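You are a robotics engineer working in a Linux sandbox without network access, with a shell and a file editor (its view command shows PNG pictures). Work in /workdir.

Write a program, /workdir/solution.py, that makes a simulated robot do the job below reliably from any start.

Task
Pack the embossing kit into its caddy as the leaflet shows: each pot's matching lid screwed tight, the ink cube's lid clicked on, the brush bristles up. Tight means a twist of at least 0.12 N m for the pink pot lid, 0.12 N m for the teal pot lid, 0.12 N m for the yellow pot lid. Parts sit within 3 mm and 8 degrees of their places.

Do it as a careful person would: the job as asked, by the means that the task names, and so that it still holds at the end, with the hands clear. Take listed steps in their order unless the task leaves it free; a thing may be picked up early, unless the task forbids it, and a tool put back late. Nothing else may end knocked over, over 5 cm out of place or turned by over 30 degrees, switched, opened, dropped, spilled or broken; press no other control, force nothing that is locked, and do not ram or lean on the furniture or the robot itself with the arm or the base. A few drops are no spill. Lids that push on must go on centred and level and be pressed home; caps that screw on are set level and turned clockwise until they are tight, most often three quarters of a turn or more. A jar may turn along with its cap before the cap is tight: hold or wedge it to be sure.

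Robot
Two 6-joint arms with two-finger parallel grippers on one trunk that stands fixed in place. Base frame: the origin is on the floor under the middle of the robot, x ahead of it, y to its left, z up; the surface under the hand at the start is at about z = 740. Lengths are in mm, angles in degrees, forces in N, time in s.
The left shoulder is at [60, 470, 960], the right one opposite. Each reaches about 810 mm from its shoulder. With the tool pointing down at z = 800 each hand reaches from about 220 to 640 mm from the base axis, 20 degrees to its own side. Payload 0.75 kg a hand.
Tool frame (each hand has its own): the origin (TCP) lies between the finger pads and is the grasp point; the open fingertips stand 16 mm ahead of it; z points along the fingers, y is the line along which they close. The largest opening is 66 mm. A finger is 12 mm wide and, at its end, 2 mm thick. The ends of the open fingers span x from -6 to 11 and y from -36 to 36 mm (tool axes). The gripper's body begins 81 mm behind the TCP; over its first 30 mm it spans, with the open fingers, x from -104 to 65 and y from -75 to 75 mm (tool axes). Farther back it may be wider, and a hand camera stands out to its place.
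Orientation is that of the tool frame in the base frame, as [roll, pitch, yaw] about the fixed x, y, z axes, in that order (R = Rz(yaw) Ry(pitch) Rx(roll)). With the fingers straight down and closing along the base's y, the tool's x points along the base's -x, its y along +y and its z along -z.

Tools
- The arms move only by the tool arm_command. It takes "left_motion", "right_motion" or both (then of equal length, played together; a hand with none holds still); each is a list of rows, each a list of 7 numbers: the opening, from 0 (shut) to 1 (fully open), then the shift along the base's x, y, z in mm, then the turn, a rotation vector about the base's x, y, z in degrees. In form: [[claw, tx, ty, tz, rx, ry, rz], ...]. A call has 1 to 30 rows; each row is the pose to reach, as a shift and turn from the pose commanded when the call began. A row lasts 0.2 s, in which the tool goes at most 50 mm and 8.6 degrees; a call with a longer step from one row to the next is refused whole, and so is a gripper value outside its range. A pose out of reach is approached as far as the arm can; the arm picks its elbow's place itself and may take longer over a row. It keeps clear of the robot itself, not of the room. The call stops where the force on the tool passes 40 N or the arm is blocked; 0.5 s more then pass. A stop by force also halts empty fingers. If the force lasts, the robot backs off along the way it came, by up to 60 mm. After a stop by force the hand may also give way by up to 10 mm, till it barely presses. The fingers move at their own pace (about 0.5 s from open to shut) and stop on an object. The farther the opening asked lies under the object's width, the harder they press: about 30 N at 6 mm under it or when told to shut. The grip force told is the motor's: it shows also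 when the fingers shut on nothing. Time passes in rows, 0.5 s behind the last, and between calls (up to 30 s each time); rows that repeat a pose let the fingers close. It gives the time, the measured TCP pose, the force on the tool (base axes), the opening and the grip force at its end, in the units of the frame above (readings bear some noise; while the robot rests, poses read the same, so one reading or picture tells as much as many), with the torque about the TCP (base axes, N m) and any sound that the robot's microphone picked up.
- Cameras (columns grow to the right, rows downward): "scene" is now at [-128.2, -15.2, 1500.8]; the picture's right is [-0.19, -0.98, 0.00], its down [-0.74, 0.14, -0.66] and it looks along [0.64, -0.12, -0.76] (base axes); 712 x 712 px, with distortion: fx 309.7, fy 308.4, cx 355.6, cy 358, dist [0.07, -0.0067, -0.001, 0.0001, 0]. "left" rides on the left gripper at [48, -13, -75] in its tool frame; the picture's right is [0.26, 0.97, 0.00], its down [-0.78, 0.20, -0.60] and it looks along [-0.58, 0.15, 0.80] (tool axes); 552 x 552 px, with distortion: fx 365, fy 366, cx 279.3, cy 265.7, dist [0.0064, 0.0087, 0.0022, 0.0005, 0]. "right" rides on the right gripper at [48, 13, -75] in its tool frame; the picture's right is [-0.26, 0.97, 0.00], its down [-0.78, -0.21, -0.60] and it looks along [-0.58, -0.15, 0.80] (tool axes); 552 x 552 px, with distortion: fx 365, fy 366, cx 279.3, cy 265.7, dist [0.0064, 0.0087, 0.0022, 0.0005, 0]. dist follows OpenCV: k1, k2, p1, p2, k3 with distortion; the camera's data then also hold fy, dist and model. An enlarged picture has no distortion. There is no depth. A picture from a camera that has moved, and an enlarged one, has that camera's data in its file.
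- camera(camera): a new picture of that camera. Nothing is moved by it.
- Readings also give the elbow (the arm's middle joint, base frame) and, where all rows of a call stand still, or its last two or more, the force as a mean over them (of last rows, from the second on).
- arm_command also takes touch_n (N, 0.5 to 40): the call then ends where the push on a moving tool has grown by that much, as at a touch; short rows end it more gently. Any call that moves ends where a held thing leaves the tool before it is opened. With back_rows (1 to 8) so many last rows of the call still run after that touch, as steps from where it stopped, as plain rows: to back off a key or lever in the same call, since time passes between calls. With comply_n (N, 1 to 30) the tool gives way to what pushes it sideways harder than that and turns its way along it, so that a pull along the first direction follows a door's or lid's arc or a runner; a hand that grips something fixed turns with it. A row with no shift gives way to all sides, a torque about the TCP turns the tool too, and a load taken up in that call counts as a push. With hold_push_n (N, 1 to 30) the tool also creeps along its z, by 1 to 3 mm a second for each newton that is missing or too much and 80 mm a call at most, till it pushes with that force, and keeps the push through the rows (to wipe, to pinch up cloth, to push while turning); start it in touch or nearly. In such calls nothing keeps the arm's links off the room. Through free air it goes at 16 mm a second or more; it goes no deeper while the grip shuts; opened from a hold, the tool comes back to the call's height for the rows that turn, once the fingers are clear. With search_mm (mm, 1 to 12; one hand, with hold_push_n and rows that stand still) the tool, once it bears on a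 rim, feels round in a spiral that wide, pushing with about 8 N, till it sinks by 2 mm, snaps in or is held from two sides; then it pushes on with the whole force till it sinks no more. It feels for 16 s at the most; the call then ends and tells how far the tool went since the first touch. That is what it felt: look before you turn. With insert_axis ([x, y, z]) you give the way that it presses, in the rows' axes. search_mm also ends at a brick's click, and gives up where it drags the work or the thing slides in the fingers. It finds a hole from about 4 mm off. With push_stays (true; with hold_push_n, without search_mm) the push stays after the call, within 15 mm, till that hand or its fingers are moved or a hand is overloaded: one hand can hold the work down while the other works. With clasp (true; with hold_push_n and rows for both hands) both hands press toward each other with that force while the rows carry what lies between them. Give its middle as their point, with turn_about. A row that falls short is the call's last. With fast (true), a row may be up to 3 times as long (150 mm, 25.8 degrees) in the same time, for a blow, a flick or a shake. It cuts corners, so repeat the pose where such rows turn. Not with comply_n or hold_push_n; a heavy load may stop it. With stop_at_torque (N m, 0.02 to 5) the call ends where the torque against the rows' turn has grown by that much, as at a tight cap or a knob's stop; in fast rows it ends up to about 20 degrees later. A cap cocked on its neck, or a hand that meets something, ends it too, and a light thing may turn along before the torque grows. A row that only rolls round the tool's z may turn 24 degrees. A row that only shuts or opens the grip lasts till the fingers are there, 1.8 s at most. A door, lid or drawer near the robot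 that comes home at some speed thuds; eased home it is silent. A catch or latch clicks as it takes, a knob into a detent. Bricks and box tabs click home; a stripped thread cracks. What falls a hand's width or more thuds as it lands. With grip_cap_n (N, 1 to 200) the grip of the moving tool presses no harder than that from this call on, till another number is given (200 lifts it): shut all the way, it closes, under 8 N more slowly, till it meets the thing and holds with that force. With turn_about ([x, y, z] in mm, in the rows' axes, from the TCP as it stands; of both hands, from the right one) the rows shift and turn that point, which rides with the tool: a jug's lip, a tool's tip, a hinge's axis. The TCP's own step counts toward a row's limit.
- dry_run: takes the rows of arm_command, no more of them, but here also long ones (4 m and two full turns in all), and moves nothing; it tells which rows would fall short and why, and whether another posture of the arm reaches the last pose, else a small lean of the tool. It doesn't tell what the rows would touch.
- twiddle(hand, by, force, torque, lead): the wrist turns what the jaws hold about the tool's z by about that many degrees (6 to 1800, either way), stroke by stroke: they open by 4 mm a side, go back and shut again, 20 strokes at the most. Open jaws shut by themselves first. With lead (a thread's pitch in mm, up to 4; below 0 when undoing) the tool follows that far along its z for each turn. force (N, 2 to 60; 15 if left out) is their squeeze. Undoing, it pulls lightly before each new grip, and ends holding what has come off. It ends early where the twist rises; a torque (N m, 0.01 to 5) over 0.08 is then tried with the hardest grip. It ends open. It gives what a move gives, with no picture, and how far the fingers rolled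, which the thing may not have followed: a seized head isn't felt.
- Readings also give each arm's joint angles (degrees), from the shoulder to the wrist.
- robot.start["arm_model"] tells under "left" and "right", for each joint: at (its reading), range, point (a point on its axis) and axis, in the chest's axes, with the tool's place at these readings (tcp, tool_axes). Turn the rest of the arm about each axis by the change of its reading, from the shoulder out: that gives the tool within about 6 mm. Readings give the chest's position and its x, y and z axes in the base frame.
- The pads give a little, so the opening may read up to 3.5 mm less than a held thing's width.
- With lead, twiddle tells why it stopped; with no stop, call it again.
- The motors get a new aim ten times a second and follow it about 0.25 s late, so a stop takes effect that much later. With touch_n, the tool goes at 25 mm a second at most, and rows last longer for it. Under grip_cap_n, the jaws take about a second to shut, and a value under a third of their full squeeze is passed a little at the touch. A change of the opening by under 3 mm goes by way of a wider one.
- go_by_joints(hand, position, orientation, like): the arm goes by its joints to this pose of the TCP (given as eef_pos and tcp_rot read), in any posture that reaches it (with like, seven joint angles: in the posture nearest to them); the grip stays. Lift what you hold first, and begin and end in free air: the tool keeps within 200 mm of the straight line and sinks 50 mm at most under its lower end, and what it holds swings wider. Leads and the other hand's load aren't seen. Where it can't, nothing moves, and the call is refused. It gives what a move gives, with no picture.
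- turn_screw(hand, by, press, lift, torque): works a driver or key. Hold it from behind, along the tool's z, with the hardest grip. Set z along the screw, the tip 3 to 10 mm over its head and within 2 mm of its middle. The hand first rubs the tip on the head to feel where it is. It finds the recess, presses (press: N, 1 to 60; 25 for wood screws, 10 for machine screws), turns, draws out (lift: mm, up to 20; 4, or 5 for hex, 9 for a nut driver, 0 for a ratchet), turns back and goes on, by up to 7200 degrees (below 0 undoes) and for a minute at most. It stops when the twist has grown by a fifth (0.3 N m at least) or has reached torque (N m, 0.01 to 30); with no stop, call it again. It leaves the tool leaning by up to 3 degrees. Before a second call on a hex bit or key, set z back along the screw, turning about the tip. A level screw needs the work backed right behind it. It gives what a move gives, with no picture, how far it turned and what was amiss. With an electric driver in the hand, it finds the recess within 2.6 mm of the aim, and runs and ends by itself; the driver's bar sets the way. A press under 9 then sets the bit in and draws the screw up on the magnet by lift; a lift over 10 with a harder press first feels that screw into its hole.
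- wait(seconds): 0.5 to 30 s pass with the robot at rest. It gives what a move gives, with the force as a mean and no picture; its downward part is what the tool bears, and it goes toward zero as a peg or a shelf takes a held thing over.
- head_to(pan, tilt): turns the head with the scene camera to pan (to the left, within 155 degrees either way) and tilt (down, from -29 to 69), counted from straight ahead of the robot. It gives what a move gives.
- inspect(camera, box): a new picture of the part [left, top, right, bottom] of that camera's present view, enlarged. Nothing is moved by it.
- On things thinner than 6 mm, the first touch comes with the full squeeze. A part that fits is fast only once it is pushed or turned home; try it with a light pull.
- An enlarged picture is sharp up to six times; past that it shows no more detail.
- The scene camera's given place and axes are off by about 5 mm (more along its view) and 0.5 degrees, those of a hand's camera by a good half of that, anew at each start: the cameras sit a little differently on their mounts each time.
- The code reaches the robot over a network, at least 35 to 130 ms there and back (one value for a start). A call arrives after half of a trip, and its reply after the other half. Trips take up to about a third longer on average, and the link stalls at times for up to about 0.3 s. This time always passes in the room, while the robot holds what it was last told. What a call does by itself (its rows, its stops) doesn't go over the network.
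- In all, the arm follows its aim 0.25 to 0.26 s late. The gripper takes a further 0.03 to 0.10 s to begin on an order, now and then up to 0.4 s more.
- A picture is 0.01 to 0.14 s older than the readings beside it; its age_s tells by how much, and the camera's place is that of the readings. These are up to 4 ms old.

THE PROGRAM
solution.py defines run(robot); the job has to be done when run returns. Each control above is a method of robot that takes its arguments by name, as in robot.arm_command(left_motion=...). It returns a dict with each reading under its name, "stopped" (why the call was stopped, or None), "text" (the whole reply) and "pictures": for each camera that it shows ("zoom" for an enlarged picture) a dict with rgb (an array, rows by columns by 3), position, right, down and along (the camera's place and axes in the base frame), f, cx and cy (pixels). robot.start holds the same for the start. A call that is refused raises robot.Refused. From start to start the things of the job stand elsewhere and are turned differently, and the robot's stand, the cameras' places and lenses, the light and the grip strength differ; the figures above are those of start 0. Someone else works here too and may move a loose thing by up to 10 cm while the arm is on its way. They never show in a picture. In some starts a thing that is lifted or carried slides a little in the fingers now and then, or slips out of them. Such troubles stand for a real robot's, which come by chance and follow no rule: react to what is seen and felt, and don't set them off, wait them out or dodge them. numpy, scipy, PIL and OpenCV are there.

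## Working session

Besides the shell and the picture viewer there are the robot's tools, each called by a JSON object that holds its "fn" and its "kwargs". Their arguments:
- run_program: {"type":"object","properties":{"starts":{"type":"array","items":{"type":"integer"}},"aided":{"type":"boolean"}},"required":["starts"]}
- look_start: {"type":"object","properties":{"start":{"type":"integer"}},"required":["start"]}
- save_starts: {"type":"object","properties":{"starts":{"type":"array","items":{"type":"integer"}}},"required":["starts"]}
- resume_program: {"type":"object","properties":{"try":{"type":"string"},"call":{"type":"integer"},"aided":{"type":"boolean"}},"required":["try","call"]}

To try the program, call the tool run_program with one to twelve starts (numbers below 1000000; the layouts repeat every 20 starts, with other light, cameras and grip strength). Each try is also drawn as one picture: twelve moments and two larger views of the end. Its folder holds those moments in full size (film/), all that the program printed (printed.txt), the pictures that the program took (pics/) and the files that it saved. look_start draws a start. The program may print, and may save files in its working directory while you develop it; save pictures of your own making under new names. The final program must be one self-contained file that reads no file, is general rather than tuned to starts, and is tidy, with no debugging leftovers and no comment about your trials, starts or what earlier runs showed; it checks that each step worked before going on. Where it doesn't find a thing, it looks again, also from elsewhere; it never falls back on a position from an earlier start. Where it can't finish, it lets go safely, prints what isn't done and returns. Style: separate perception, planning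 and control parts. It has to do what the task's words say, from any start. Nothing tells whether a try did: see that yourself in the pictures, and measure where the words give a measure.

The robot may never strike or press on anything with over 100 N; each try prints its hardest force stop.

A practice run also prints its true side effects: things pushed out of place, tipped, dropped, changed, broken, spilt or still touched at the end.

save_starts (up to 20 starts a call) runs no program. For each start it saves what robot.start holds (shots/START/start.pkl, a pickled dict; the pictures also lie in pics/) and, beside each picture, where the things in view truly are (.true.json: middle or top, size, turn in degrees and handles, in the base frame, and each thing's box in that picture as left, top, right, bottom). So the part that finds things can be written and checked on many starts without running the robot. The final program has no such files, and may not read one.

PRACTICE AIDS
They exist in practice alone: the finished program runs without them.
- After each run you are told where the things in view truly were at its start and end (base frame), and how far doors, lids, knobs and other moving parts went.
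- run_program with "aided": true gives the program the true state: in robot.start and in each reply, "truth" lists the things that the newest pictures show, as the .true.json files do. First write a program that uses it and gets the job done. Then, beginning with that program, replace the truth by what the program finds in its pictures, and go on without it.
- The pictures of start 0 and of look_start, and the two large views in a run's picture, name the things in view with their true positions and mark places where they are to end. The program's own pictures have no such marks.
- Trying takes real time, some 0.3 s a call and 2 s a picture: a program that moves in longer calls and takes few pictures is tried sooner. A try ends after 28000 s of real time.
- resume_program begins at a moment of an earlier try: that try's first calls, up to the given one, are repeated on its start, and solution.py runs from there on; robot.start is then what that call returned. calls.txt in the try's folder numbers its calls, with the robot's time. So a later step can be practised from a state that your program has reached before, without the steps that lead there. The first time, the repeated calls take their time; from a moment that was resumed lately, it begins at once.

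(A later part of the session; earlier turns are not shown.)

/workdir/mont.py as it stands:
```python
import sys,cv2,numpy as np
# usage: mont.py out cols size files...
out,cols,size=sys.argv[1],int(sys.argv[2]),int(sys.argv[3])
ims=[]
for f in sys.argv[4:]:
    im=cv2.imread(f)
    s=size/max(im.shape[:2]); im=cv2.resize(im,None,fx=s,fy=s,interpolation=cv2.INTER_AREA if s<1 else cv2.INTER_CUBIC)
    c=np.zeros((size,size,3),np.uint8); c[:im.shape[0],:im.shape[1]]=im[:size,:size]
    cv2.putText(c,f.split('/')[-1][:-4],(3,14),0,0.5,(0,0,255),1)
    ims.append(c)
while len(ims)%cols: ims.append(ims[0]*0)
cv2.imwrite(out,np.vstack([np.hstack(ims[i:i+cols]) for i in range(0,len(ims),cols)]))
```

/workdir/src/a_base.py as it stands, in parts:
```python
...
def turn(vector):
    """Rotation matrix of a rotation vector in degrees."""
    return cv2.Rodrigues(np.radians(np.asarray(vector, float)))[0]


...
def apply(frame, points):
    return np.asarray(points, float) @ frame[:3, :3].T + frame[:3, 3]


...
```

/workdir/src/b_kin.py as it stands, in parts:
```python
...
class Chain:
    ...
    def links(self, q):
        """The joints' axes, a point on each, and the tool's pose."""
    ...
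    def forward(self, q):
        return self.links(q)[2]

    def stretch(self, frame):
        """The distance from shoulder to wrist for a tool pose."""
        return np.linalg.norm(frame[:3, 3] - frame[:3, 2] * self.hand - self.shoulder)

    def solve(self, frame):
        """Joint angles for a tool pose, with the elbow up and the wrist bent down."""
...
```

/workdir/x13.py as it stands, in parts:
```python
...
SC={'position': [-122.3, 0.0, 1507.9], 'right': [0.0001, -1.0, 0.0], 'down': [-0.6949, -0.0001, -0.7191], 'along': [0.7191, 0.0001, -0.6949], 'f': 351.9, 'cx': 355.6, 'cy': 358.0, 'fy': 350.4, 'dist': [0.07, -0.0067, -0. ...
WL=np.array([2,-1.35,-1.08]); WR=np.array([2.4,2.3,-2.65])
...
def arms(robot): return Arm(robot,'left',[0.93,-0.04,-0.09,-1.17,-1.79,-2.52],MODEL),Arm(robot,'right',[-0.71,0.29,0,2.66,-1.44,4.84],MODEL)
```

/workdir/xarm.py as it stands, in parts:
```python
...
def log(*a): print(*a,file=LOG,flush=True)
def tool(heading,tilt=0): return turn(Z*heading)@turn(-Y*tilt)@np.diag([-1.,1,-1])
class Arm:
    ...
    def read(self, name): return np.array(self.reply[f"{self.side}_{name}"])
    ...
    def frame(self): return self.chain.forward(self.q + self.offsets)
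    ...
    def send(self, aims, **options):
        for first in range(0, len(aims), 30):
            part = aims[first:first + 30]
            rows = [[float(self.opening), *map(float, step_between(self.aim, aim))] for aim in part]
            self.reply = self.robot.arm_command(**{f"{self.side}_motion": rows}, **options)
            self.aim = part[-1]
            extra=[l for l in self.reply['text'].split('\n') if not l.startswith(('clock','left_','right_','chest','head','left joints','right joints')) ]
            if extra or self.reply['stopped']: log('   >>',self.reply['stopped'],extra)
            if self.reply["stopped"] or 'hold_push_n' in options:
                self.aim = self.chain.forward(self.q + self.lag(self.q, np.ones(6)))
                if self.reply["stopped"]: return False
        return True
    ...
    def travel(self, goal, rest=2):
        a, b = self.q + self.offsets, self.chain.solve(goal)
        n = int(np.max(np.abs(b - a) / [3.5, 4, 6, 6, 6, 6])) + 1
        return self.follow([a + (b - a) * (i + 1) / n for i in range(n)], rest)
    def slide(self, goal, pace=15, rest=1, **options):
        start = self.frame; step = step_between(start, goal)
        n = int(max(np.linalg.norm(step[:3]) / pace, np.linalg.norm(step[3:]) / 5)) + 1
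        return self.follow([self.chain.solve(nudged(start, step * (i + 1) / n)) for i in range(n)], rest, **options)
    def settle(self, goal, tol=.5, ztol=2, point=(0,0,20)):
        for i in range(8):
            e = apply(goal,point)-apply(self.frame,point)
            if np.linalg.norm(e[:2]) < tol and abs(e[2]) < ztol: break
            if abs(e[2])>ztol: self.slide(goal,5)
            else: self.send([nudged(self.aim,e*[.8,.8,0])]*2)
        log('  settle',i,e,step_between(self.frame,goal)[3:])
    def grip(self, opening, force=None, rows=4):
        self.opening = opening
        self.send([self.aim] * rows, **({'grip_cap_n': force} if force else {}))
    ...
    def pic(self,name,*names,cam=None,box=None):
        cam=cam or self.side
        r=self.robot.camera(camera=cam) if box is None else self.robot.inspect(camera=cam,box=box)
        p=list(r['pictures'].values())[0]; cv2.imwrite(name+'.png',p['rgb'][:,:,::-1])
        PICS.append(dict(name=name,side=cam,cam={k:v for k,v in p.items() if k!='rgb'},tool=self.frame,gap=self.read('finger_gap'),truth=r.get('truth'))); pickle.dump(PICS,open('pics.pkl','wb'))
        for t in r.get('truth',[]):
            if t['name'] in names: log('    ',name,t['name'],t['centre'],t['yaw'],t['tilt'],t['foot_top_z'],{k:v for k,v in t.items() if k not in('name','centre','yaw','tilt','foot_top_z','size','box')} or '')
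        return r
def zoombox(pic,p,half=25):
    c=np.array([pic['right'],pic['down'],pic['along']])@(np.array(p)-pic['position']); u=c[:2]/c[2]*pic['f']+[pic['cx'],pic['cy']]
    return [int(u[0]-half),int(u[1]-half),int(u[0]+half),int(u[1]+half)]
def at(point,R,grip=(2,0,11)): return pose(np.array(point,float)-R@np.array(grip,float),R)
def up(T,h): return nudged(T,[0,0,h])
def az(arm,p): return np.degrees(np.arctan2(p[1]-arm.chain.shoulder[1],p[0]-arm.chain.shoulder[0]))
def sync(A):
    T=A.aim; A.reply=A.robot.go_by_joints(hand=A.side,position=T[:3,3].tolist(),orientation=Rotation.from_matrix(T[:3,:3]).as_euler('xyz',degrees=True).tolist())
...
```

```bash
cd /workdir; cat runs/012_start13/log.txt | cut -c1-260
```

```text
touch [ 197.9  -405.56  763.01] e [ 0.17 -0.41  0.47 -0.01 -0.3   0.1 ] F [ 3.56 -0.66  5.  ] [ 0.02  0.37 -0.02]
tau [ 0.    0.43  0.21  0.01 -0.01  0.  ]
4 [ 196.89 -405.55  762.21] e [ 0.16 -0.18  0.29  0.01 -0.1   0.08] F [ 3.31 -0.33  8.1 ] [ 0.09  0.29 -0.04]
8 [ 196.89 -405.56  762.22] e [0.17 0.07 0.29 0.02 0.   0.09] F [12.23 -1.17 10.1 ] [ 0.1   0.45 -0.06]
12 [ 196.88 -405.55  762.21] e [ 0.12  0.28  0.38  0.17 -0.03 -0.04] F [ 3.16 -0.85 10.7 ] [ 0.21 -0.12  0.  ]
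16 [ 196.88 -405.57  762.22] e [ 0.13  0.52  0.38  0.18  0.08 -0.03] F [10.11 -1.91 14.3 ] [ 0.23  0.45 -0.03]
20 [ 196.82 -405.65  762.22] e [ 0.14  0.73  0.46  0.2   0.05 -0.02] F [ 8.29 -0.34 15.6 ] [0.05 0.41 0.  ]
24 [ 196.74 -405.6   762.33] e [ 0.13  1.    0.44  0.2   0.15 -0.02] F [-1.92 -0.65 14.7 ] [ 0.04 -0.33  0.05]
16 [ 196.74 -405.6   762.33] e [ 0.13  0.6   0.24  0.17  0.23 -0.02] F [ 1.94 -0.78 14.1 ] [-0.05 -0.03  0.03]
8 [ 196.66 -405.54  762.33] e [ 0.13  0.21  0.03  0.14  0.32 -0.14] F [-0.79 -0.52  8.5 ] [ 0.18 -0.37 -0.04]
0 [ 196.66 -405.54  762.23] e [ 0.13 -0.2  -0.16  0.1   0.42 -0.14] F [ 4.25 -0.44  5.  ] [ 0.09 -0.02  0.  ]
touch [ 196.51 -404.68  763.09] e [-0.15 -0.3   0.06  0.13 -0.55  0.06] F [0.7  0.72 4.  ] [-0.03  0.36 -0.03]
tau [ 0.    0.43  0.21  0.01 -0.01  0.  ]
4 [ 196.87 -404.91  762.31] e [-0.16 -0.11  0.06  0.26 -0.09 -0.03] F [ 3.08  0.49 10.2 ] [0.16 0.44 0.02]
8 [ 196.97 -405.    762.33] e [-0.1   0.12  0.19  0.13 -0.01  0.12] F [ 0.07  1.22 12.4 ] [-0.3  -0.25 -0.07]
12 [ 196.85 -405.04  762.35] e [-0.05  0.38  0.25  0.    0.1   0.27] F [11.98  1.08 15.3 ] [-0.29  0.45 -0.06]
16 [ 196.85 -405.04  762.35] e [-0.05  0.58  0.45  0.02  0.05  0.18] F [ 2.73  1.02 15.  ] [-0.33 -0.06 -0.04]
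20 [ 196.83 -405.03  762.34] e [-0.1   0.78  0.63  0.17  0.02  0.04] F [ 9.1   0.04 15.9 ] [-0.03  0.35 -0.07]
24 [ 196.77 -405.12  762.45] e [-0.08  1.05  0.71  0.18  0.12  0.16] F [10.68 -0.7  18.8 ] [-0.12  0.43  0.09]
16 [ 196.85 -405.06  762.36] e [-0.05  0.63  0.35  0.01  0.2   0.28] F [ 3.92 -0.05 14.4 ] [-0.29  0.04 -0.02]
8 [ 196.63 -404.99  762.45] e [-0.06  0.23  0.01 -0.02  0.16  0.16] F [-4.68 -0.11  7.7 ] [-0.02 -0.39  0.  ]
0 [ 196.42 -405.04  762.32] e [-0.06 -0.3  -0.15 -0.02 -0.15  0.14] F [-1.91  1.13  7.6 ] [-0.09  0.4  -0.06]
touch [ 188.81 -405.72  763.32] e [-0.18 -0.28  0.26 -0.57  0.32  0.69] F [3.84 0.65 4.6 ] [-0.01  0.34 -0.05]
tau [ 0.    0.44  0.25  0.   -0.11  0.  ]
4 [ 185.84 -405.64  760.29] e [-0.19 -0.32  0.22 -0.24  0.12  0.42] F [ 0.44 -0.09  3.7 ] [-0.02 -0.34  0.05]
8 [ 185.31 -406.13  759.6 ] e [-0.12 -0.18  0.32 -0.01 -0.31 -0.43] F [1.94 0.51 5.9 ] [ 0.11 -0.27  0.02]
12 [ 185.13 -405.47  759.6 ] e [ -0.23   0.04   0.46 355.72  -0.68   3.77] F [1.64 1.25 7.3 ] [ 0.16 -0.49 -0.12]
16 [ 184.39 -405.34  759.63] e [ -0.23   0.32   0.61 357.37  -0.76   2.14] F [1.55 0.18 8.7 ] [ 0.12 -0.54 -0.03]
20 [ 183.34 -405.68  759.87] e [-0.18  0.67  0.75 -1.27 -0.69  0.95] F [ 6.04  1.97 11.4 ] [ 0.04 -0.07  0.  ]
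24 [ 183.26 -405.6   759.87] e [-0.19  0.88  0.85 -1.53 -1.2   1.22] F [10.32  0.61 13.5 ] [ 0.1  -0.04 -0.06]
16 [ 183.12 -405.36  759.77] e [ -0.21   0.47   0.58 355.51  -0.24   4.05] F [7.26 0.61 9.6 ] [0.08 0.14 0.05]
8 [ 183.44 -405.81  759.95] e [ -0.18   0.06   0.2  351.2    0.28   8.35] F [ 4.02 -0.89  6.4 ] [0.09 0.4  0.05]
0 [ 185.96 -406.73  761.17] e [-0.03 -0.37 -0.02  0.82  0.44 -0.62] F [1.22 0.57 4.6 ] [-0.05  0.36  0.01]
touch [ 188.77 -405.31  764.23] e [-0.09 -0.11 -0.56  0.01  0.62  0.16] F [-6.78  1.43  6.5 ] [-0.02  0.37 -0.03]
tau [ 0.    0.44  0.25  0.   -0.11  0.  ]
4 [ 188.11 -405.34  762.75] e [-0.07 -0.1  -0.33  2.15  0.12 -1.76] F [-5.97  1.17  4.  ] [ 0.07 -0.36 -0.03]
8 [ 186.29 -405.23  760.2 ] e [-0.09 -0.17 -0.11  1.63 -0.13 -1.64] F [-2.23  0.24  3.8 ] [ 0.02 -0.33  0.08]
12 [ 186.05 -405.11  759.51] e [-0.1  -0.07  0.15  2.51 -0.58 -2.6 ] F [0.84 0.74 5.1 ] [ 0.17 -0.3   0.  ]
16 [ 185.89 -404.92  759.42] e [-0.13  0.14  0.42  2.04 -0.95 -2.14] F [2.54 2.07 7.7 ] [ 0.12 -0.43 -0.01]
20 [ 184.96 -404.87  759.64] e [-0.14  0.47  0.57  1.65 -1.2  -1.74] F [7.65 2.22 8.1 ] [ 0.13 -0.37 -0.01]
24 [ 183.8  -404.57  759.56] e [-0.18  0.77  0.8  -2.3  -1.21  2.3 ] F [ 7.23  0.26 11.5 ] [ 0.07 -0.57 -0.01]
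16 [ 183.85 -405.24  759.66] e [-0.1   0.38  0.28  2.07 -0.35 -2.11] F [ 4.52  1.51 11.9 ] [0.15 0.39 0.06]
8 [ 184.38 -405.51  759.64] e [-0.06 -0.08 -0.21  1.15  0.36 -1.1 ] F [-1.63  0.53  6.5 ] [-0.02  0.37 -0.03]
0 [ 188.26 -406.12  761.45] e [ 0.04 -0.55 -0.56  1.79  0.28 -1.59] F [-6.47 -0.1   3.8 ] [-0.03  0.28  0.04]
   >> None ["right hand out of reach, approached as far as the arm can: row 1 (row 1: the arm can't take that pose from this posture; short by 4.0 mm and 1.0 degrees)"]
   >> None ["right hand out of reach, approached as far as the arm can: row 1 (row 1: the arm can't take that pose from this posture; short by 6.0 mm and 1.0 degrees)"]
   >> None ["right hand out of reach, approached as far as the arm can: row 1 (row 1: the arm can't take that pose from this posture; short by 20.0 mm and 6.0 degrees)"]
   >> stopped in row 3 (right hand): the force on the tool passed its limit at 40 N (the readings are from after the stop); the commanded pose is now the measured one ['stops so far: 1, the hardest at 40 N', 'stopped in row 3 (right hand): the force on the too
   >> None ['stops so far: 1, the hardest at 40 N']
   >> None ['stops so far: 1, the hardest at 40 N']
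touch [ 168.45 -451.24  762.78] e [-0.57 -1.29  0.19  0.33  0.08 -1.2 ] F [ 5.95  0.07 -8.2 ] [-0.01 -0.37  0.05]
tau [ 0.    0.3   0.14  0.   -0.01  0.  ]
   >> None ['stops so far: 1, the hardest at 40 N']
4 [ 168.19 -451.34  762.88] e [-0.56 -1.1   0.2   0.34  0.06 -1.18] F [ 7.13  0.74 -5.9 ] [-0.02 -0.    0.09]
   >> None ['stops so far: 1, the hardest at 40 N']
8 [ 167.59 -450.96  762.98] e [-0.63 -0.89  0.13  0.35  0.07 -1.26] F [10.28 -0.78 -4.6 ] [-0.04  0.35  0.04]
   >> None ['stops so far: 1, the hardest at 40 N']
12 [ 167.29 -450.92  762.98] e [-0.58 -0.76  0.21  0.18 -0.08 -1.04] F [ 5.43  0.85 -5.2 ] [ 0.03 -0.23 -0.01]
   >> None ['stops so far: 1, the hardest at 40 N']
16 [ 167.07 -450.94  762.88] e [-0.58 -0.62  0.23  0.19 -0.08 -1.04] F [10.67 -0.41 -1.7 ] [0.04 0.36 0.  ]
   >> None ['stops so far: 1, the hardest at 40 N']
20 [ 166.87 -451.19  763.09] e [-0.47 -0.42  0.25  0.01 -0.13 -0.57] F [ 4.19  0.31 -1.7 ] [-0.05 -0.22  0.05]
   >> None ['stops so far: 1, the hardest at 40 N']
24 [ 166.69 -451.1   763.09] e [-0.49 -0.26  0.28  0.02 -0.15 -0.69] F [ 6.42 -0.58  0.4 ] [-0.09  0.21  0.04]
   >> None ['stops so far: 1, the hardest at 40 N']
16 [ 166.56 -451.16  762.99] e [-0.48 -0.54  0.12  0.01 -0.05 -0.69] F [ 4.79 -0.07 -2.4 ] [0.   0.1  0.04]
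   >> None ['stops so far: 1, the hardest at 40 N']
8 [ 165.38 -451.01  762.87] e [-0.52 -0.82 -0.04  0.03 -0.23 -0.77] F [-2.11  0.18 -4.8 ] [ 0.   -0.34  0.07]
   >> None ['stops so far: 1, the hardest at 40 N']
0 [ 165.73 -450.41  763.19] e [-0.44 -1.08 -0.08 -0.56 -0.29 -0.1 ] F [-1.15  1.83 -6.2 ] [-0.04 -0.23  0.08]
   >> None ['stops so far: 1, the hardest at 40 N']
   >> None ['stops so far: 1, the hardest at 40 N']
   >> None ['stops so far: 1, the hardest at 40 N']
touch [ 168.2  -451.79  766.74] e [-0.5   0.51  0.09 -0.34 -0.19 -0.27] F [0.18 1.13 4.7 ] [-0.08  0.09  0.03]
tau [ 0.    0.3   0.15  0.   -0.01  0.  ]
   >> None ['stops so far: 1, the hardest at 40 N']
4 [ 168.12 -452.02  765.95] e [-0.46  0.55  0.12 -0.33  0.08 -0.23] F [4.01 0.39 4.4 ] [-0.04  0.37  0.03]
   >> None ['stops so far: 1, the hardest at 40 N']
8 [ 166.18 -451.94  765.16] e [-0.49  0.75 -0.17 -0.3   0.41 -0.28] F [3.45 1.08 5.  ] [-0.02  0.32  0.  ]
   >> None ['stops so far: 1, the hardest at 40 N']
12 [ 163.82 -452.25  763.01] e [-0.41  0.47 -0.02 -0.35  0.07 -0.35] F [ 0.85 -0.05  4.6 ] [-0.07 -0.05  0.05]
   >> None ['stops so far: 1, the hardest at 40 N']
16 [ 163.82 -452.25  763.01] e [-0.41  0.6   0.12 -0.34  0.04 -0.35] F [5.45 1.39 9.5 ] [-0.22  0.42  0.  ]
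   >> None ['stops so far: 1, the hardest at 40 N']
20 [ 163.84 -452.28  763.03] e [-0.34  0.78  0.18 -0.54  0.14 -0.  ] F [ 0.52  0.42 11.2 ] [-0.28 -0.24  0.01]
   >> None ['stops so far: 1, the hardest at 40 N']
24 [ 163.72 -452.43  763.01] e [-0.44  0.93  0.28 -0.14  0.14 -0.43] F [ 5.    0.39 13.6 ] [-0.16  0.38 -0.07]
   >> None ['stops so far: 1, the hardest at 40 N']
16 [ 163.78 -452.36  763.02] e [-0.39  0.65  0.03 -0.35  0.18 -0.22] F [-2.56  1.37  9.8 ] [-0.23 -0.29  0.  ]
   >> None ['stops so far: 1, the hardest at 40 N']
8 [ 163.06 -452.42  763.1 ] e [-0.39  0.36 -0.16 -0.32 -0.11 -0.36] F [-2.81 -0.16  2.1 ] [ 0.05 -0.13 -0.01]
   >> None ['stops so far: 1, the hardest at 40 N']
0 [ 163.24 -452.71  762.99] e [-0.4   0.05 -0.4  -0.14 -0.04 -0.54] F [-2.92 -0.88  0.7 ] [-0.02  0.2   0.03]
   >> None ['stops so far: 1, the hardest at 40 N']
   >> None ['stops so far: 1, the hardest at 40 N']
```

```bash
cd /workdir
python3 mont.py v/a.png 3 500 runs/002_start0/z*.png; ls runs/002_start0
```

```text
calls.txt
film
film.png
pics
printed.txt
solution.py
z0.png
z1.png
z2.png
z3.png
z4.png
z5.png
z6.png
z7.png
z8.png
z9.png
```

View /workdir/v/a.png

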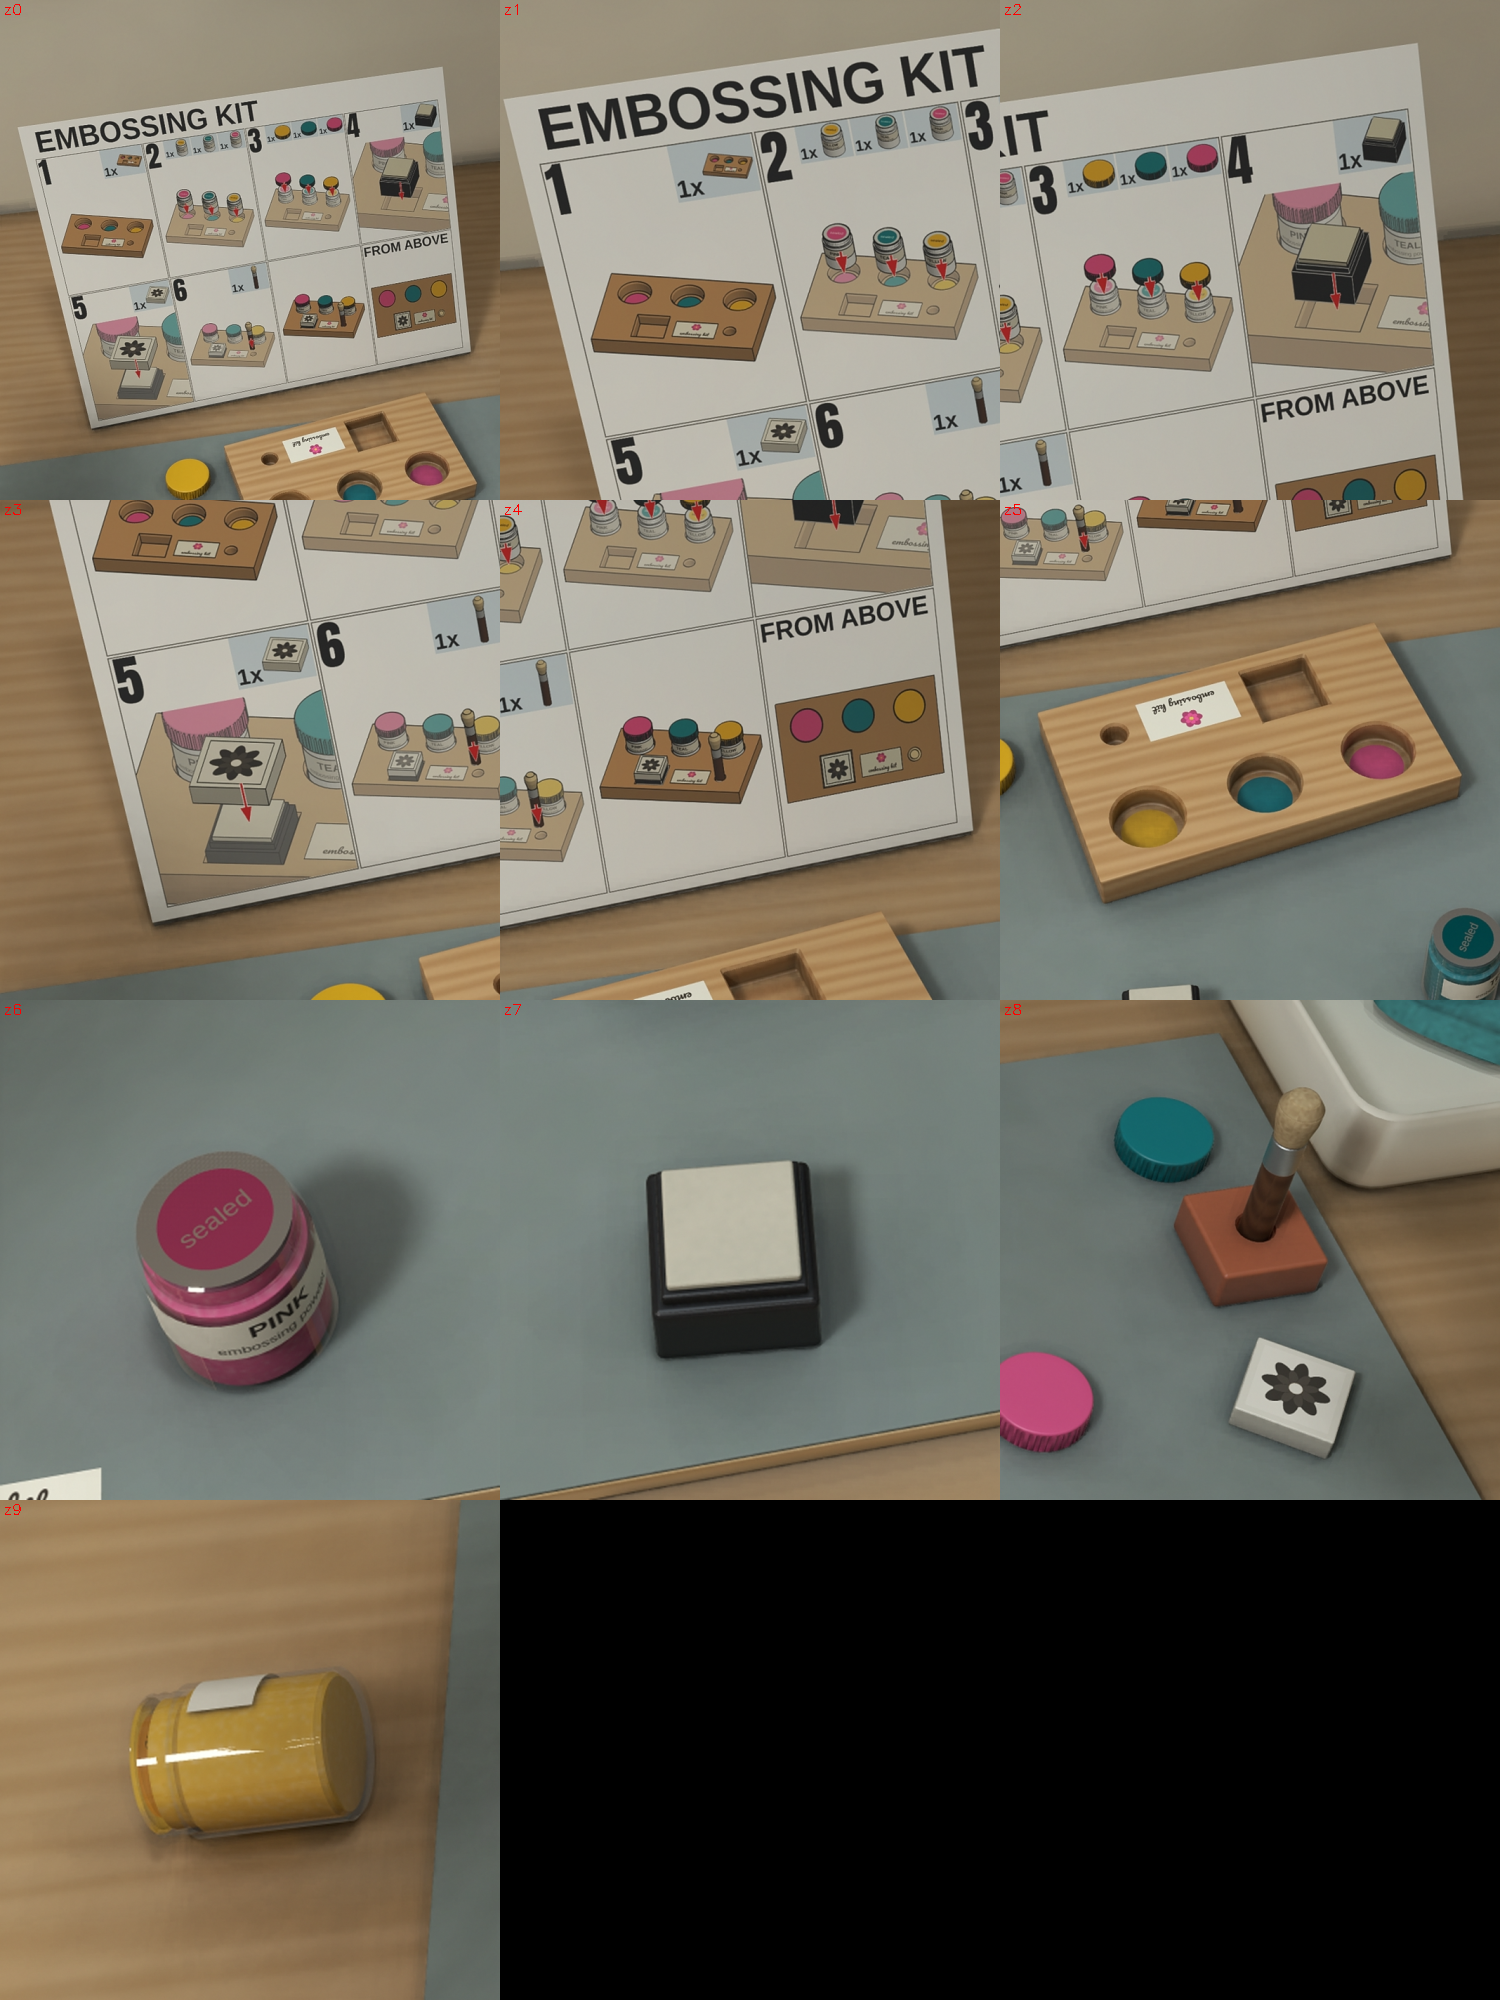

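```bash
cd /workdir; cat >> xarm.py <<'E'
KP=np.array([43,265,227,78,37,10.4])
def pressed(A,qc,F,point=(2,0,11)):
    ax,pt,T=A.chain.links(qc); return A.chain.forward(qc+np.degrees(F*np.sum(ax*np.cross((apply(T,point)-pt)/1000,-Z),1)/KP))
def tr(A,tag,*names):
    c={t['name']:t for t in A.reply.get('truth',[])}
    log(tag,*[(c[n]['centre'],c[n]['yaw'],c[n]['tilt']) for n in names if n in c],'at',A.frame[:3,3],'F',A.read('ft_force'),A.read('moment'),A.read('finger_gap'),A.read('gripper_force'))
    return c
E
sed -i "s/('clock','left_'/('stops so','clock','left_'/" xarm.py
cat src/a_base.py src/b_kin.py xarm.py x13.py > solution.py; cat >> solution.py <<'E'
def run(robot):
    L,R=arms(robot); sync(R); sync(L)
    R.slide(up(R.frame,80)); R.travel(at([300,-450,950],tool(0)))
    N=('mini ink cube','ink cube lid','kit caddy')
    c=np.array([330,176,749+16])+WL; T=at(c,tool(87-180,20))
    log(L.chain.solve(T))
    L.travel(up(T,130)); L.pic('cube0'); L.slide(up(T,60)); L.settle(up(T,60)); L.pic('cube1'); L.slide(T,8); L.settle(T); L.grip(0,200,5); tr(L,'g',*N)
    L.slide(up(T,130),10); L.pic('cube2'); 
    p=np.array([412.4,-72.8,756+16])+WL; P=at(p,tool(63.6-90,20)); log(L.chain.solve(P),L.chain.stretch(P))
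    P2=at(p,tool(63.6-90,20))
    if L.chain.stretch(P)>590:
        # relay
        r=np.array([300,30,749+16]); Q=at(r+WL,tool(-50,20)); log(L.chain.solve(Q))
        L.travel(up(Q,100)); L.slide(up(Q,10),10); L.slide(Q,2); L.grip(1); L.slide(up(Q,130),10); L.travel(at([300,450,950],tool(0)))
        c=tr(L,'relay',*N)[N[0]]
        T=at(np.array([*c['centre'][:2],765])+WR,tool((c['yaw']-20)%90+20,0))
        R.grip(1); R.travel(up(T,130)); R.pic('cube3'); R.slide(up(T,50)); R.settle(up(T,50)); R.pic('cube4'); R.slide(T,8); R.settle(T); R.grip(0,200,5); tr(R,'g',*N)
        R.slide(up(T,100),10)
        P=at(np.array([412.4,-72.8,756+16])+WR,tool(63.6,0))
        R.travel(up(P,100)); R.slide(up(P,22),10); R.settle(up(P,20)); R.pic('cube5'); tr(R,'over',*N)
        R.slide(up(P,4),2); tr(R,'in',*N); R.grip(.8); tr(R,'rel',*N); R.slide(up(P,80),10); R.pic('cube6'); R.pic('cube6z',cam='scene',box=zoombox(SC,P[:3,3]))
        T=at(np.array([450,-261,755])+WR,tool(11))
        R.grip(1); R.travel(up(T,120)); R.pic('lid0'); R.slide(up(T,40)); R.settle(up(T,40)); R.pic('lid1'); R.slide(T,6); R.settle(T,ztol=1); R.grip(0,200,5); tr(R,'g',*N)
        R.slide(up(T,100),10); R.pic('lid2')
        R.travel(up(P,90)); R.pic('lid3'); c=tr(R,'over',*N)[N[0]]
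        P=at(np.array([*c['centre'][:2],792])+WR,tool(63.6,0))
        R.slide(up(P,8),8); R.settle(up(P,4)); R.pic('lid4'); tr(R,'over',*N)
        for dz in (0,-3,-6,-9): R.slide(up(P,dz),1.5); tr(R,dz,*N)
        q0=R.chain.solve(R.aim)
        for F in (4,8,12,0): R.send([pressed(R,q0,F)]*3); tr(R,f'F{F}',*N)
        R.grip(.8); R.slide(up(P,30),8); R.pic('lid5'); tr(R,'rel',*N)
        R.grip(0.1); P=at(np.array([*c['centre'][:2],792])+WR,tool(63.6,0),(3.4,0,15.4)); R.settle(up(P,8)); R.slide(up(P,-2),2)
        q0=R.chain.solve(R.aim)
        for F in (4,8,12,16,20,24,28,32,0): R.send([pressed(R,q0,F)]*3); tr(R,f'F{F}',*N)
        R.slide(up(P,100),10); R.grip(1); R.pic('lid6')
        T=at(np.array([456,-346,825])+WR,tool(17,15))
        R.travel(up(T,110)); R.pic('br0'); R.pic('lid6z',cam='scene',box=zoombox(SC,P[:3,3])); R.slide(up(T,50)); R.settle(up(T,50)); R.pic('br1'); R.slide(T,8); R.settle(T); R.pic('br2'); R.grip(0,200,5)
        N=('dusting brush','brush stand','kit caddy'); tr(R,'g',*N)
        R.slide(up(T,90),6); R.pic('br3'); tr(R,'lift',*N)
        h=np.array([399,-26,0])+turn([0,0,63.6])@[70,-33,0]
        P=at(h+[0,0,825+17]+WR,tool(az(R,h),15)); log(R.chain.stretch(up(P,70)))
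        R.travel(up(P,60)); R.pic('br4'); R.slide(up(P,8),8); R.settle(up(P,5)); R.pic('br5'); tr(R,'over',*N)
        for dz in (0,-5,-10,-14): R.slide(up(P,dz),2); tr(R,dz,*N)
        R.grip(.7); tr(R,'rel',*N); R.slide(up(P,50),8); R.pic('br6'); R.travel(at([300,-450,950],tool(0)));  R.pic('endz',cam='scene',box=zoombox(SC,[399,-26,790],60)); tr(R,'end',*N)
E
```

```text
(no output)
```

{"fn": "resume_program", "kwargs": {"try": "009_start13", "call": 127, "aided": true}}

```text
start 13: the program ran to its end; ended at 361 s after 155 calls; force stops 1, the hardest at 41 N; side effects: none; picture: runs/013_start13/film.png
truly, at the start (base frame, mm): kit caddy middle [392.0, -27.0, 760.0], turned 63.0 degrees; pink powder pot middle [340.0, 238.0, 773.0], turned 127.0 degrees; teal powder pot middle [540.0, 236.0, 773.0], turned -179.0 degrees; yellow powder pot middle [556.0, 323.0, 773.0], turned 79.0 degrees; mini ink cube middle [329.0, 176.0, 763.0], turned 87.0 degrees; dusting brush middle [455.0, -347.0, 803.0], turned 90.0 degrees; pink pot lid middle [540.0, -58.0, 755.0], turned 98.0 degrees; teal pot lid middle [599.0, -298.0, 753.0], turned 22.0 degrees; yellow pot lid middle [322.0, -259.0, 755.0], turned 35.0 degrees; ink cube lid middle [450.0, -261.0, 755.0], turned -169.0 degrees; embossing kit project board middle [438.0, -32.0, 744.0], turned -90.0 degrees; brush stand middle [455.0, -347.0, 760.0], turned -90.0 degrees
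truly, at the end (base frame, mm): kit caddy middle [399.0, -27.0, 760.0], turned 64.0 degrees; pink powder pot middle [340.0, -75.0, 780.0], turned 108.0 degrees; teal powder pot middle [371.0, -13.0, 780.0], turned 151.0 degrees; yellow powder pot middle [397.0, 55.0, 786.0], turned 42.0 degrees; mini ink cube middle [412.0, -74.0, 770.0], turned 154.0 degrees; dusting brush middle [459.0, 21.0, 805.0], turned 130.0 degrees; pink pot lid middle [340.0, -75.0, 805.0], turned 110.0 degrees; teal pot lid middle [599.0, -298.0, 753.0], turned 22.0 degrees; yellow pot lid middle [322.0, -259.0, 755.0], turned 35.0 degrees; ink cube lid middle [412.0, -74.0, 784.0], turned -117.0 degrees; brush stand middle [456.0, -346.0, 760.0], turned -90.0 degrees; teal t-shirt middle [659.0, -528.0, 776.0], its own corners (two of the hem, then the upper outer ends) [[655.0, -449.0, 745.0], [663.0, -521.0, 745.0], [561.0, -577.0, 745.0], [736.0, -473.0, 745.0]], the middle of its top edge [636.0, -612.0, 749.0], 20% lying open; shirt basket middle [650.0, -525.0, 765.0], turned -180.0 degrees
```

```bash
cd /workdir; cat runs/013_start13/log.txt | cut -c1-260
```

```text
[-39.25  25.08 119.25 -35.72  28.19  84.4 ]
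  settle 2 [ 0.41 -0.12  1.83] [-0.2  -0.39  0.17]
  settle 7 [-0.47  0.42  1.01] [-0.07  0.14  0.1 ]
g ([329.0, 176.0, 764.0], 87.0, 0) ([450.0, -261.0, 755.0], -169.0, 0) ([399.0, -26.0, 760.0], 64.0, 0) at [332.75 176.02 774.47] F [-0.9  0.7 -0.1] [-0.04 -0.26  0.14] 39.0 19.9
[-60.39  64.86  37.42  12.57  61.51 -38.43] 590.0498456796106
[-63.07  34.8   99.52   9.98  26.5  -21.26]
relay ([300.0, 30.0, 763.0], 130.0, 0) ([450.0, -261.0, 755.0], -169.0, 0) ([399.0, -26.0, 760.0], 64.0, 0) at [303.96 449.93 960.11] F [10.3 -1.7  0.2] [ 0.07 -0.3   0.05] 65.9 0.0
  settle 1 [0.11 0.19 0.82] [ 0.03 -0.04  0.02]
  settle 4 [-0.1  -0.44  0.71] [ 0.06 -0.11  0.07]
g ([300.0, 30.0, 765.0], 130.0, 0) ([450.0, -261.0, 755.0], -169.0, 0) ([399.0, -26.0, 760.0], 64.0, 0) at [304.29  34.86 774.66] F [-1.  -4.2 -0.1] [ 0.35 -0.06  0.01] 38.9 20.4
  settle 6 [0.11 0.23 1.98] [ 0.02 -0.1  -0.15]
over ([412.0, -75.0, 789.0], 154.0, 0) ([450.0, -261.0, 755.0], -169.0, 0) ([399.0, -26.0, 760.0], 64.0, 0) at [415.61 -68.93 798.37] F [ 1.1  1.4 -6. ] [ 0.34 -0.17 -0.07] 38.9 19.9
in ([413.0, -74.0, 778.0], 154.0, 0) ([450.0, -261.0, 755.0], -169.0, 0) ([399.0, -26.0, 760.0], 64.0, 0) at [416.45 -67.96 787.28] F [4.1 4.3 4.6] [-0.23  0.25  0.01] 38.9 20.0
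rel ([413.0, -74.0, 770.0], 154.0, 0) ([450.0, -261.0, 755.0], -169.0, 0) ([399.0, -26.0, 760.0], 64.0, 0) at [416.32 -68.88 785.93] F [-1.  -2.3  3.7] [0.01 0.08 0.01] 53.1 0.0
  settle 1 [0.03 0.34 0.58] [-0.12 -0.04  0.02]
  settle 7 [-1.01 -0.36 -0.11] [ 0.04 -0.07  0.1 ]
g ([413.0, -74.0, 770.0], 154.0, 0) ([450.0, -261.0, 755.0], -170.0, 0) ([399.0, -26.0, 760.0], 64.0, 0) at [ 455.12 -257.88  763.09] F [9.  5.3 6.9] [-0.3   0.44 -0.11] 40.6 20.1
over ([413.0, -74.0, 770.0], 154.0, 0) ([413.0, -74.0, 862.0], -117.0, 0) ([399.0, -26.0, 760.0], 64.0, 0) at [416.52 -68.84 869.64] F [-10.5 -12.6  -0.8] [ 0.31 -0.16 -0.04] 40.6 20.1
  settle 4 [0.07 0.28 0.28] [-0.04  0.01  0.13]
over ([413.0, -74.0, 770.0], 154.0, 0) ([413.0, -75.0, 796.0], -117.0, 0) ([399.0, -26.0, 760.0], 64.0, 0) at [416.21 -70.2  804.07] F [14.3 16.9 -4.6] [-0.31  0.19  0.07] 40.6 20.1
0 ([413.0, -74.0, 770.0], 154.0, 0) ([412.0, -76.0, 792.0], -117.0, 0) ([399.0, -26.0, 760.0], 64.0, 0) at [415.64 -70.73 799.5 ] F [3.  3.2 4.7] [-0.3   0.14 -0.01] 40.6 19.9
-3 ([413.0, -74.0, 770.0], 154.0, 0) ([414.0, -74.0, 788.0], -117.0, 0) ([399.0, -26.0, 760.0], 64.0, 0) at [417.14 -69.36 796.18] F [-13.1 -14.6   2.5] [-0.11  0.15  0.  ] 40.6 20.0
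-6 ([413.0, -73.0, 770.0], 154.0, 0) ([415.0, -73.0, 788.0], -117.0, 1) ([399.0, -26.0, 760.0], 64.0, 0) at [417.88 -67.6  795.91] F [5.2 5.4 5. ] [-0.28  0.27 -0.03] 40.6 20.0
-9 ([413.0, -73.0, 770.0], 154.0, 0) ([414.0, -73.0, 785.0], -117.0, 1) ([399.0, -26.0, 760.0], 64.0, 0) at [416.94 -68.23 792.77] F [-3.5 -3.8  6.5] [ 0.21 -0.12 -0.01] 40.6 20.5
   >> None ['heard: snap']
F4 ([413.0, -73.0, 770.0], 154.0, 0) ([413.0, -73.0, 784.0], -117.0, 1) ([399.0, -26.0, 760.0], 64.0, 0) at [416.35 -68.53 792.08] F [2.9 5.5 6.1] [ 0.11 -0.02 -0.03] 40.6 19.9
F8 ([413.0, -74.0, 770.0], 154.0, 0) ([413.0, -74.0, 784.0], -117.0, 1) ([399.0, -26.0, 760.0], 64.0, 0) at [416.24 -68.73 791.77] F [ 5.6  5.8 14.7] [-0.12  0.41 -0.06] 40.6 20.0
F12 ([413.0, -74.0, 770.0], 154.0, 0) ([413.0, -74.0, 784.0], -117.0, 0) ([399.0, -26.0, 760.0], 64.0, 0) at [416.23 -69.05 791.56] F [11.2 13.9 19.2] [-0.16  0.34 -0.08] 40.6 19.5
F0 ([413.0, -74.0, 770.0], 154.0, 0) ([413.0, -74.0, 784.0], -117.0, 0) ([399.0, -26.0, 760.0], 64.0, 0) at [416.22 -69.15 791.55] F [-5.7 -5.4  6.7] [ 0.29 -0.17  0.02] 40.6 19.8
rel ([413.0, -74.0, 770.0], 154.0, 0) ([413.0, -74.0, 784.0], -117.0, 0) ([399.0, -26.0, 760.0], 64.0, 0) at [416.26 -71.38 825.44] F [-1.8 -1.  -6.7] [ 0.21 -0.29  0.04] 53.5 0.0
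  settle 2 [-0.17 -0.11 -0.49] [ 0.15 -0.3   0.05]
F4 ([413.0, -74.0, 770.0], 154.0, 0) ([413.0, -74.0, 784.0], -117.0, 0) ([399.0, -26.0, 760.0], 64.0, 0) at [415.57 -69.5  803.02] F [-3.6 -6.3  9.3] [ 0.33 -0.24  0.03] 6.2 0.0
F8 ([413.0, -74.0, 770.0], 154.0, 0) ([413.0, -74.0, 784.0], -117.0, 0) ([399.0, -26.0, 760.0], 64.0, 0) at [415.46 -69.59 802.91] F [ 1.4  1.2 14.1] [ 0.08 -0.06  0.  ] 6.2 0.1
F12 ([413.0, -74.0, 770.0], 154.0, 0) ([413.0, -74.0, 784.0], -117.0, 0) ([399.0, -26.0, 760.0], 64.0, 0) at [415.35 -69.59 802.91] F [-2.5 -2.8 17.1] [ 0.29 -0.26 -0.02] 6.2 0.2
F16 ([412.0, -74.0, 770.0], 154.0, 0) ([412.0, -74.0, 784.0], -117.0, 0) ([399.0, -26.0, 760.0], 64.0, 0) at [415.26 -69.6  802.82] F [ 1.1  1.3 22.1] [ 0.29 -0.24 -0.04] 6.2 0.1
F20 ([412.0, -74.0, 770.0], 154.0, 0) ([412.0, -74.0, 784.0], -117.0, 0) ([399.0, -26.0, 760.0], 64.0, 0) at [414.98 -69.62 802.54] F [ 2.   1.8 24.9] [ 0.3  -0.28  0.  ] 6.2 0.0
F24 ([412.0, -74.0, 770.0], 154.0, 0) ([412.0, -74.0, 784.0], -117.0, 0) ([399.0, -26.0, 760.0], 64.0, 0) at [414.78 -69.61 802.55] F [ 7.3  9.8 31.3] [-0.18  0.15 -0.06] 6.2 0.1
F28 ([412.0, -74.0, 770.0], 154.0, 0) ([412.0, -74.0, 784.0], -117.0, 0) ([399.0, -26.0, 760.0], 64.0, 0) at [414.68 -69.61 802.45] F [ 8.9  8.8 33. ] [ 0.06 -0.02 -0.01] 6.2 0.0
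   >> stopped in row 3 (right hand): the force on the tool passed its limit at 41 N (the readings are from after the stop); the commanded pose is now the measured one ['stopped in row 3 (right hand): the force on the tool passed its limit at 41 N (the readings
F32 ([412.0, -74.0, 770.0], 154.0, 0) ([412.0, -74.0, 784.0], -117.0, 0) ([399.0, -26.0, 760.0], 64.0, 0) at [414.5  -69.52 802.78] F [-4.2 -4.8  1.9] [ 0.32 -0.15  0.02] 6.2 0.0
F0 ([412.0, -74.0, 770.0], 154.0, 0) ([412.0, -74.0, 784.0], -117.0, 0) ([399.0, -26.0, 760.0], 64.0, 0) at [413.87 -70.59 803.14] F [-9.5 -8.9  1.8] [ 0.26 -0.11 -0.02] 6.2 0.1
  settle 7 [ 0.94 -0.28  2.43] [-0.21  0.25 -0.04]
  settle 7 [-0.59 -0.42 -3.26] [ 0.01 -0.14  0.44]
g ([455.0, -347.0, 803.0], 90.0, 0) ([455.0, -347.0, 760.0], -90.0, 0) ([399.0, -26.0, 760.0], 64.0, 0) at [ 457.64 -344.08  833.32] F [0.  0.8 7.7] [-0.07  0.11 -0.01] 13.2 20.3
lift ([457.0, -346.0, 897.0], 91.0, 1) ([456.0, -346.0, 760.0], -90.0, 0) ([399.0, -26.0, 760.0], 64.0, 0) at [ 460.   -343.35  926.66] F [-1.8  0.1 -9.7] [ 0.05 -0.34  0.05] 13.2 20.2
604.3913269276197
  settle 7 [ 0.54 -0.32  3.13] [-0.21  0.13  0.03]
over ([460.0, 23.0, 827.0], 129.0, 1) ([456.0, -346.0, 760.0], -90.0, 0) ([399.0, -26.0, 760.0], 64.0, 0) at [461.83  24.72 855.56] F [-15.9 -18.8  -1.7] [ 0.13 -0.19  0.01] 13.4 20.3
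0 ([461.0, 23.0, 824.0], 129.0, 1) ([456.0, -346.0, 760.0], -90.0, 0) ([399.0, -26.0, 760.0], 64.0, 0) at [462.35  24.67 852.76] F [ 7.5 10.4  3.2] [-0.22  0.24 -0.01] 13.4 20.2
-5 ([461.0, 22.0, 819.0], 129.0, 1) ([456.0, -346.0, 760.0], -90.0, 0) ([399.0, -26.0, 760.0], 64.0, 0) at [462.04  24.16 848.23] F [-16.1 -17.2   1.2] [ 0.16 -0.11  0.01] 13.4 20.2
-10 ([460.0, 23.0, 816.0], 130.0, 2) ([456.0, -346.0, 760.0], -90.0, 0) ([399.0, -26.0, 760.0], 64.0, 0) at [462.38  25.42 845.  ] F [2.4 4.2 4.3] [-0.26  0.1  -0.01] 13.4 19.5
-14 ([460.0, 21.0, 807.0], 130.0, 0) ([456.0, -346.0, 760.0], -90.0, 0) ([399.0, -27.0, 760.0], 64.0, 0) at [461.16  23.64 835.51] F [6.1 8.6 4.7] [-0.22  0.19  0.  ] 13.4 19.4
rel ([459.0, 21.0, 805.0], 130.0, 0) ([456.0, -346.0, 760.0], -90.0, 0) ([399.0, -27.0, 760.0], 64.0, 0) at [462.17  20.81 831.29] F [5.1 7.6 4. ] [-0.27  0.21 -0.03] 46.3 0.1
end ([459.0, 21.0, 805.0], 130.0, 0) ([456.0, -346.0, 760.0], -90.0, 0) ([399.0, -27.0, 760.0], 64.0, 0) at [ 304.96 -447.92  969.16] F [10.8  1.2  3.8] [-0.01  0.3  -0.02] 46.3 0.0
```

```bash
cd /workdir
cd runs/013_start13; python3 ../../mont.py ../../v/a.png 4 450 cube0.png cube1.png cube2.png cube5.png cube6.png lid0.png lid3.png lid4.png lid6z.png br0.png br3.png endz.png
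```

```text
(no output)
```

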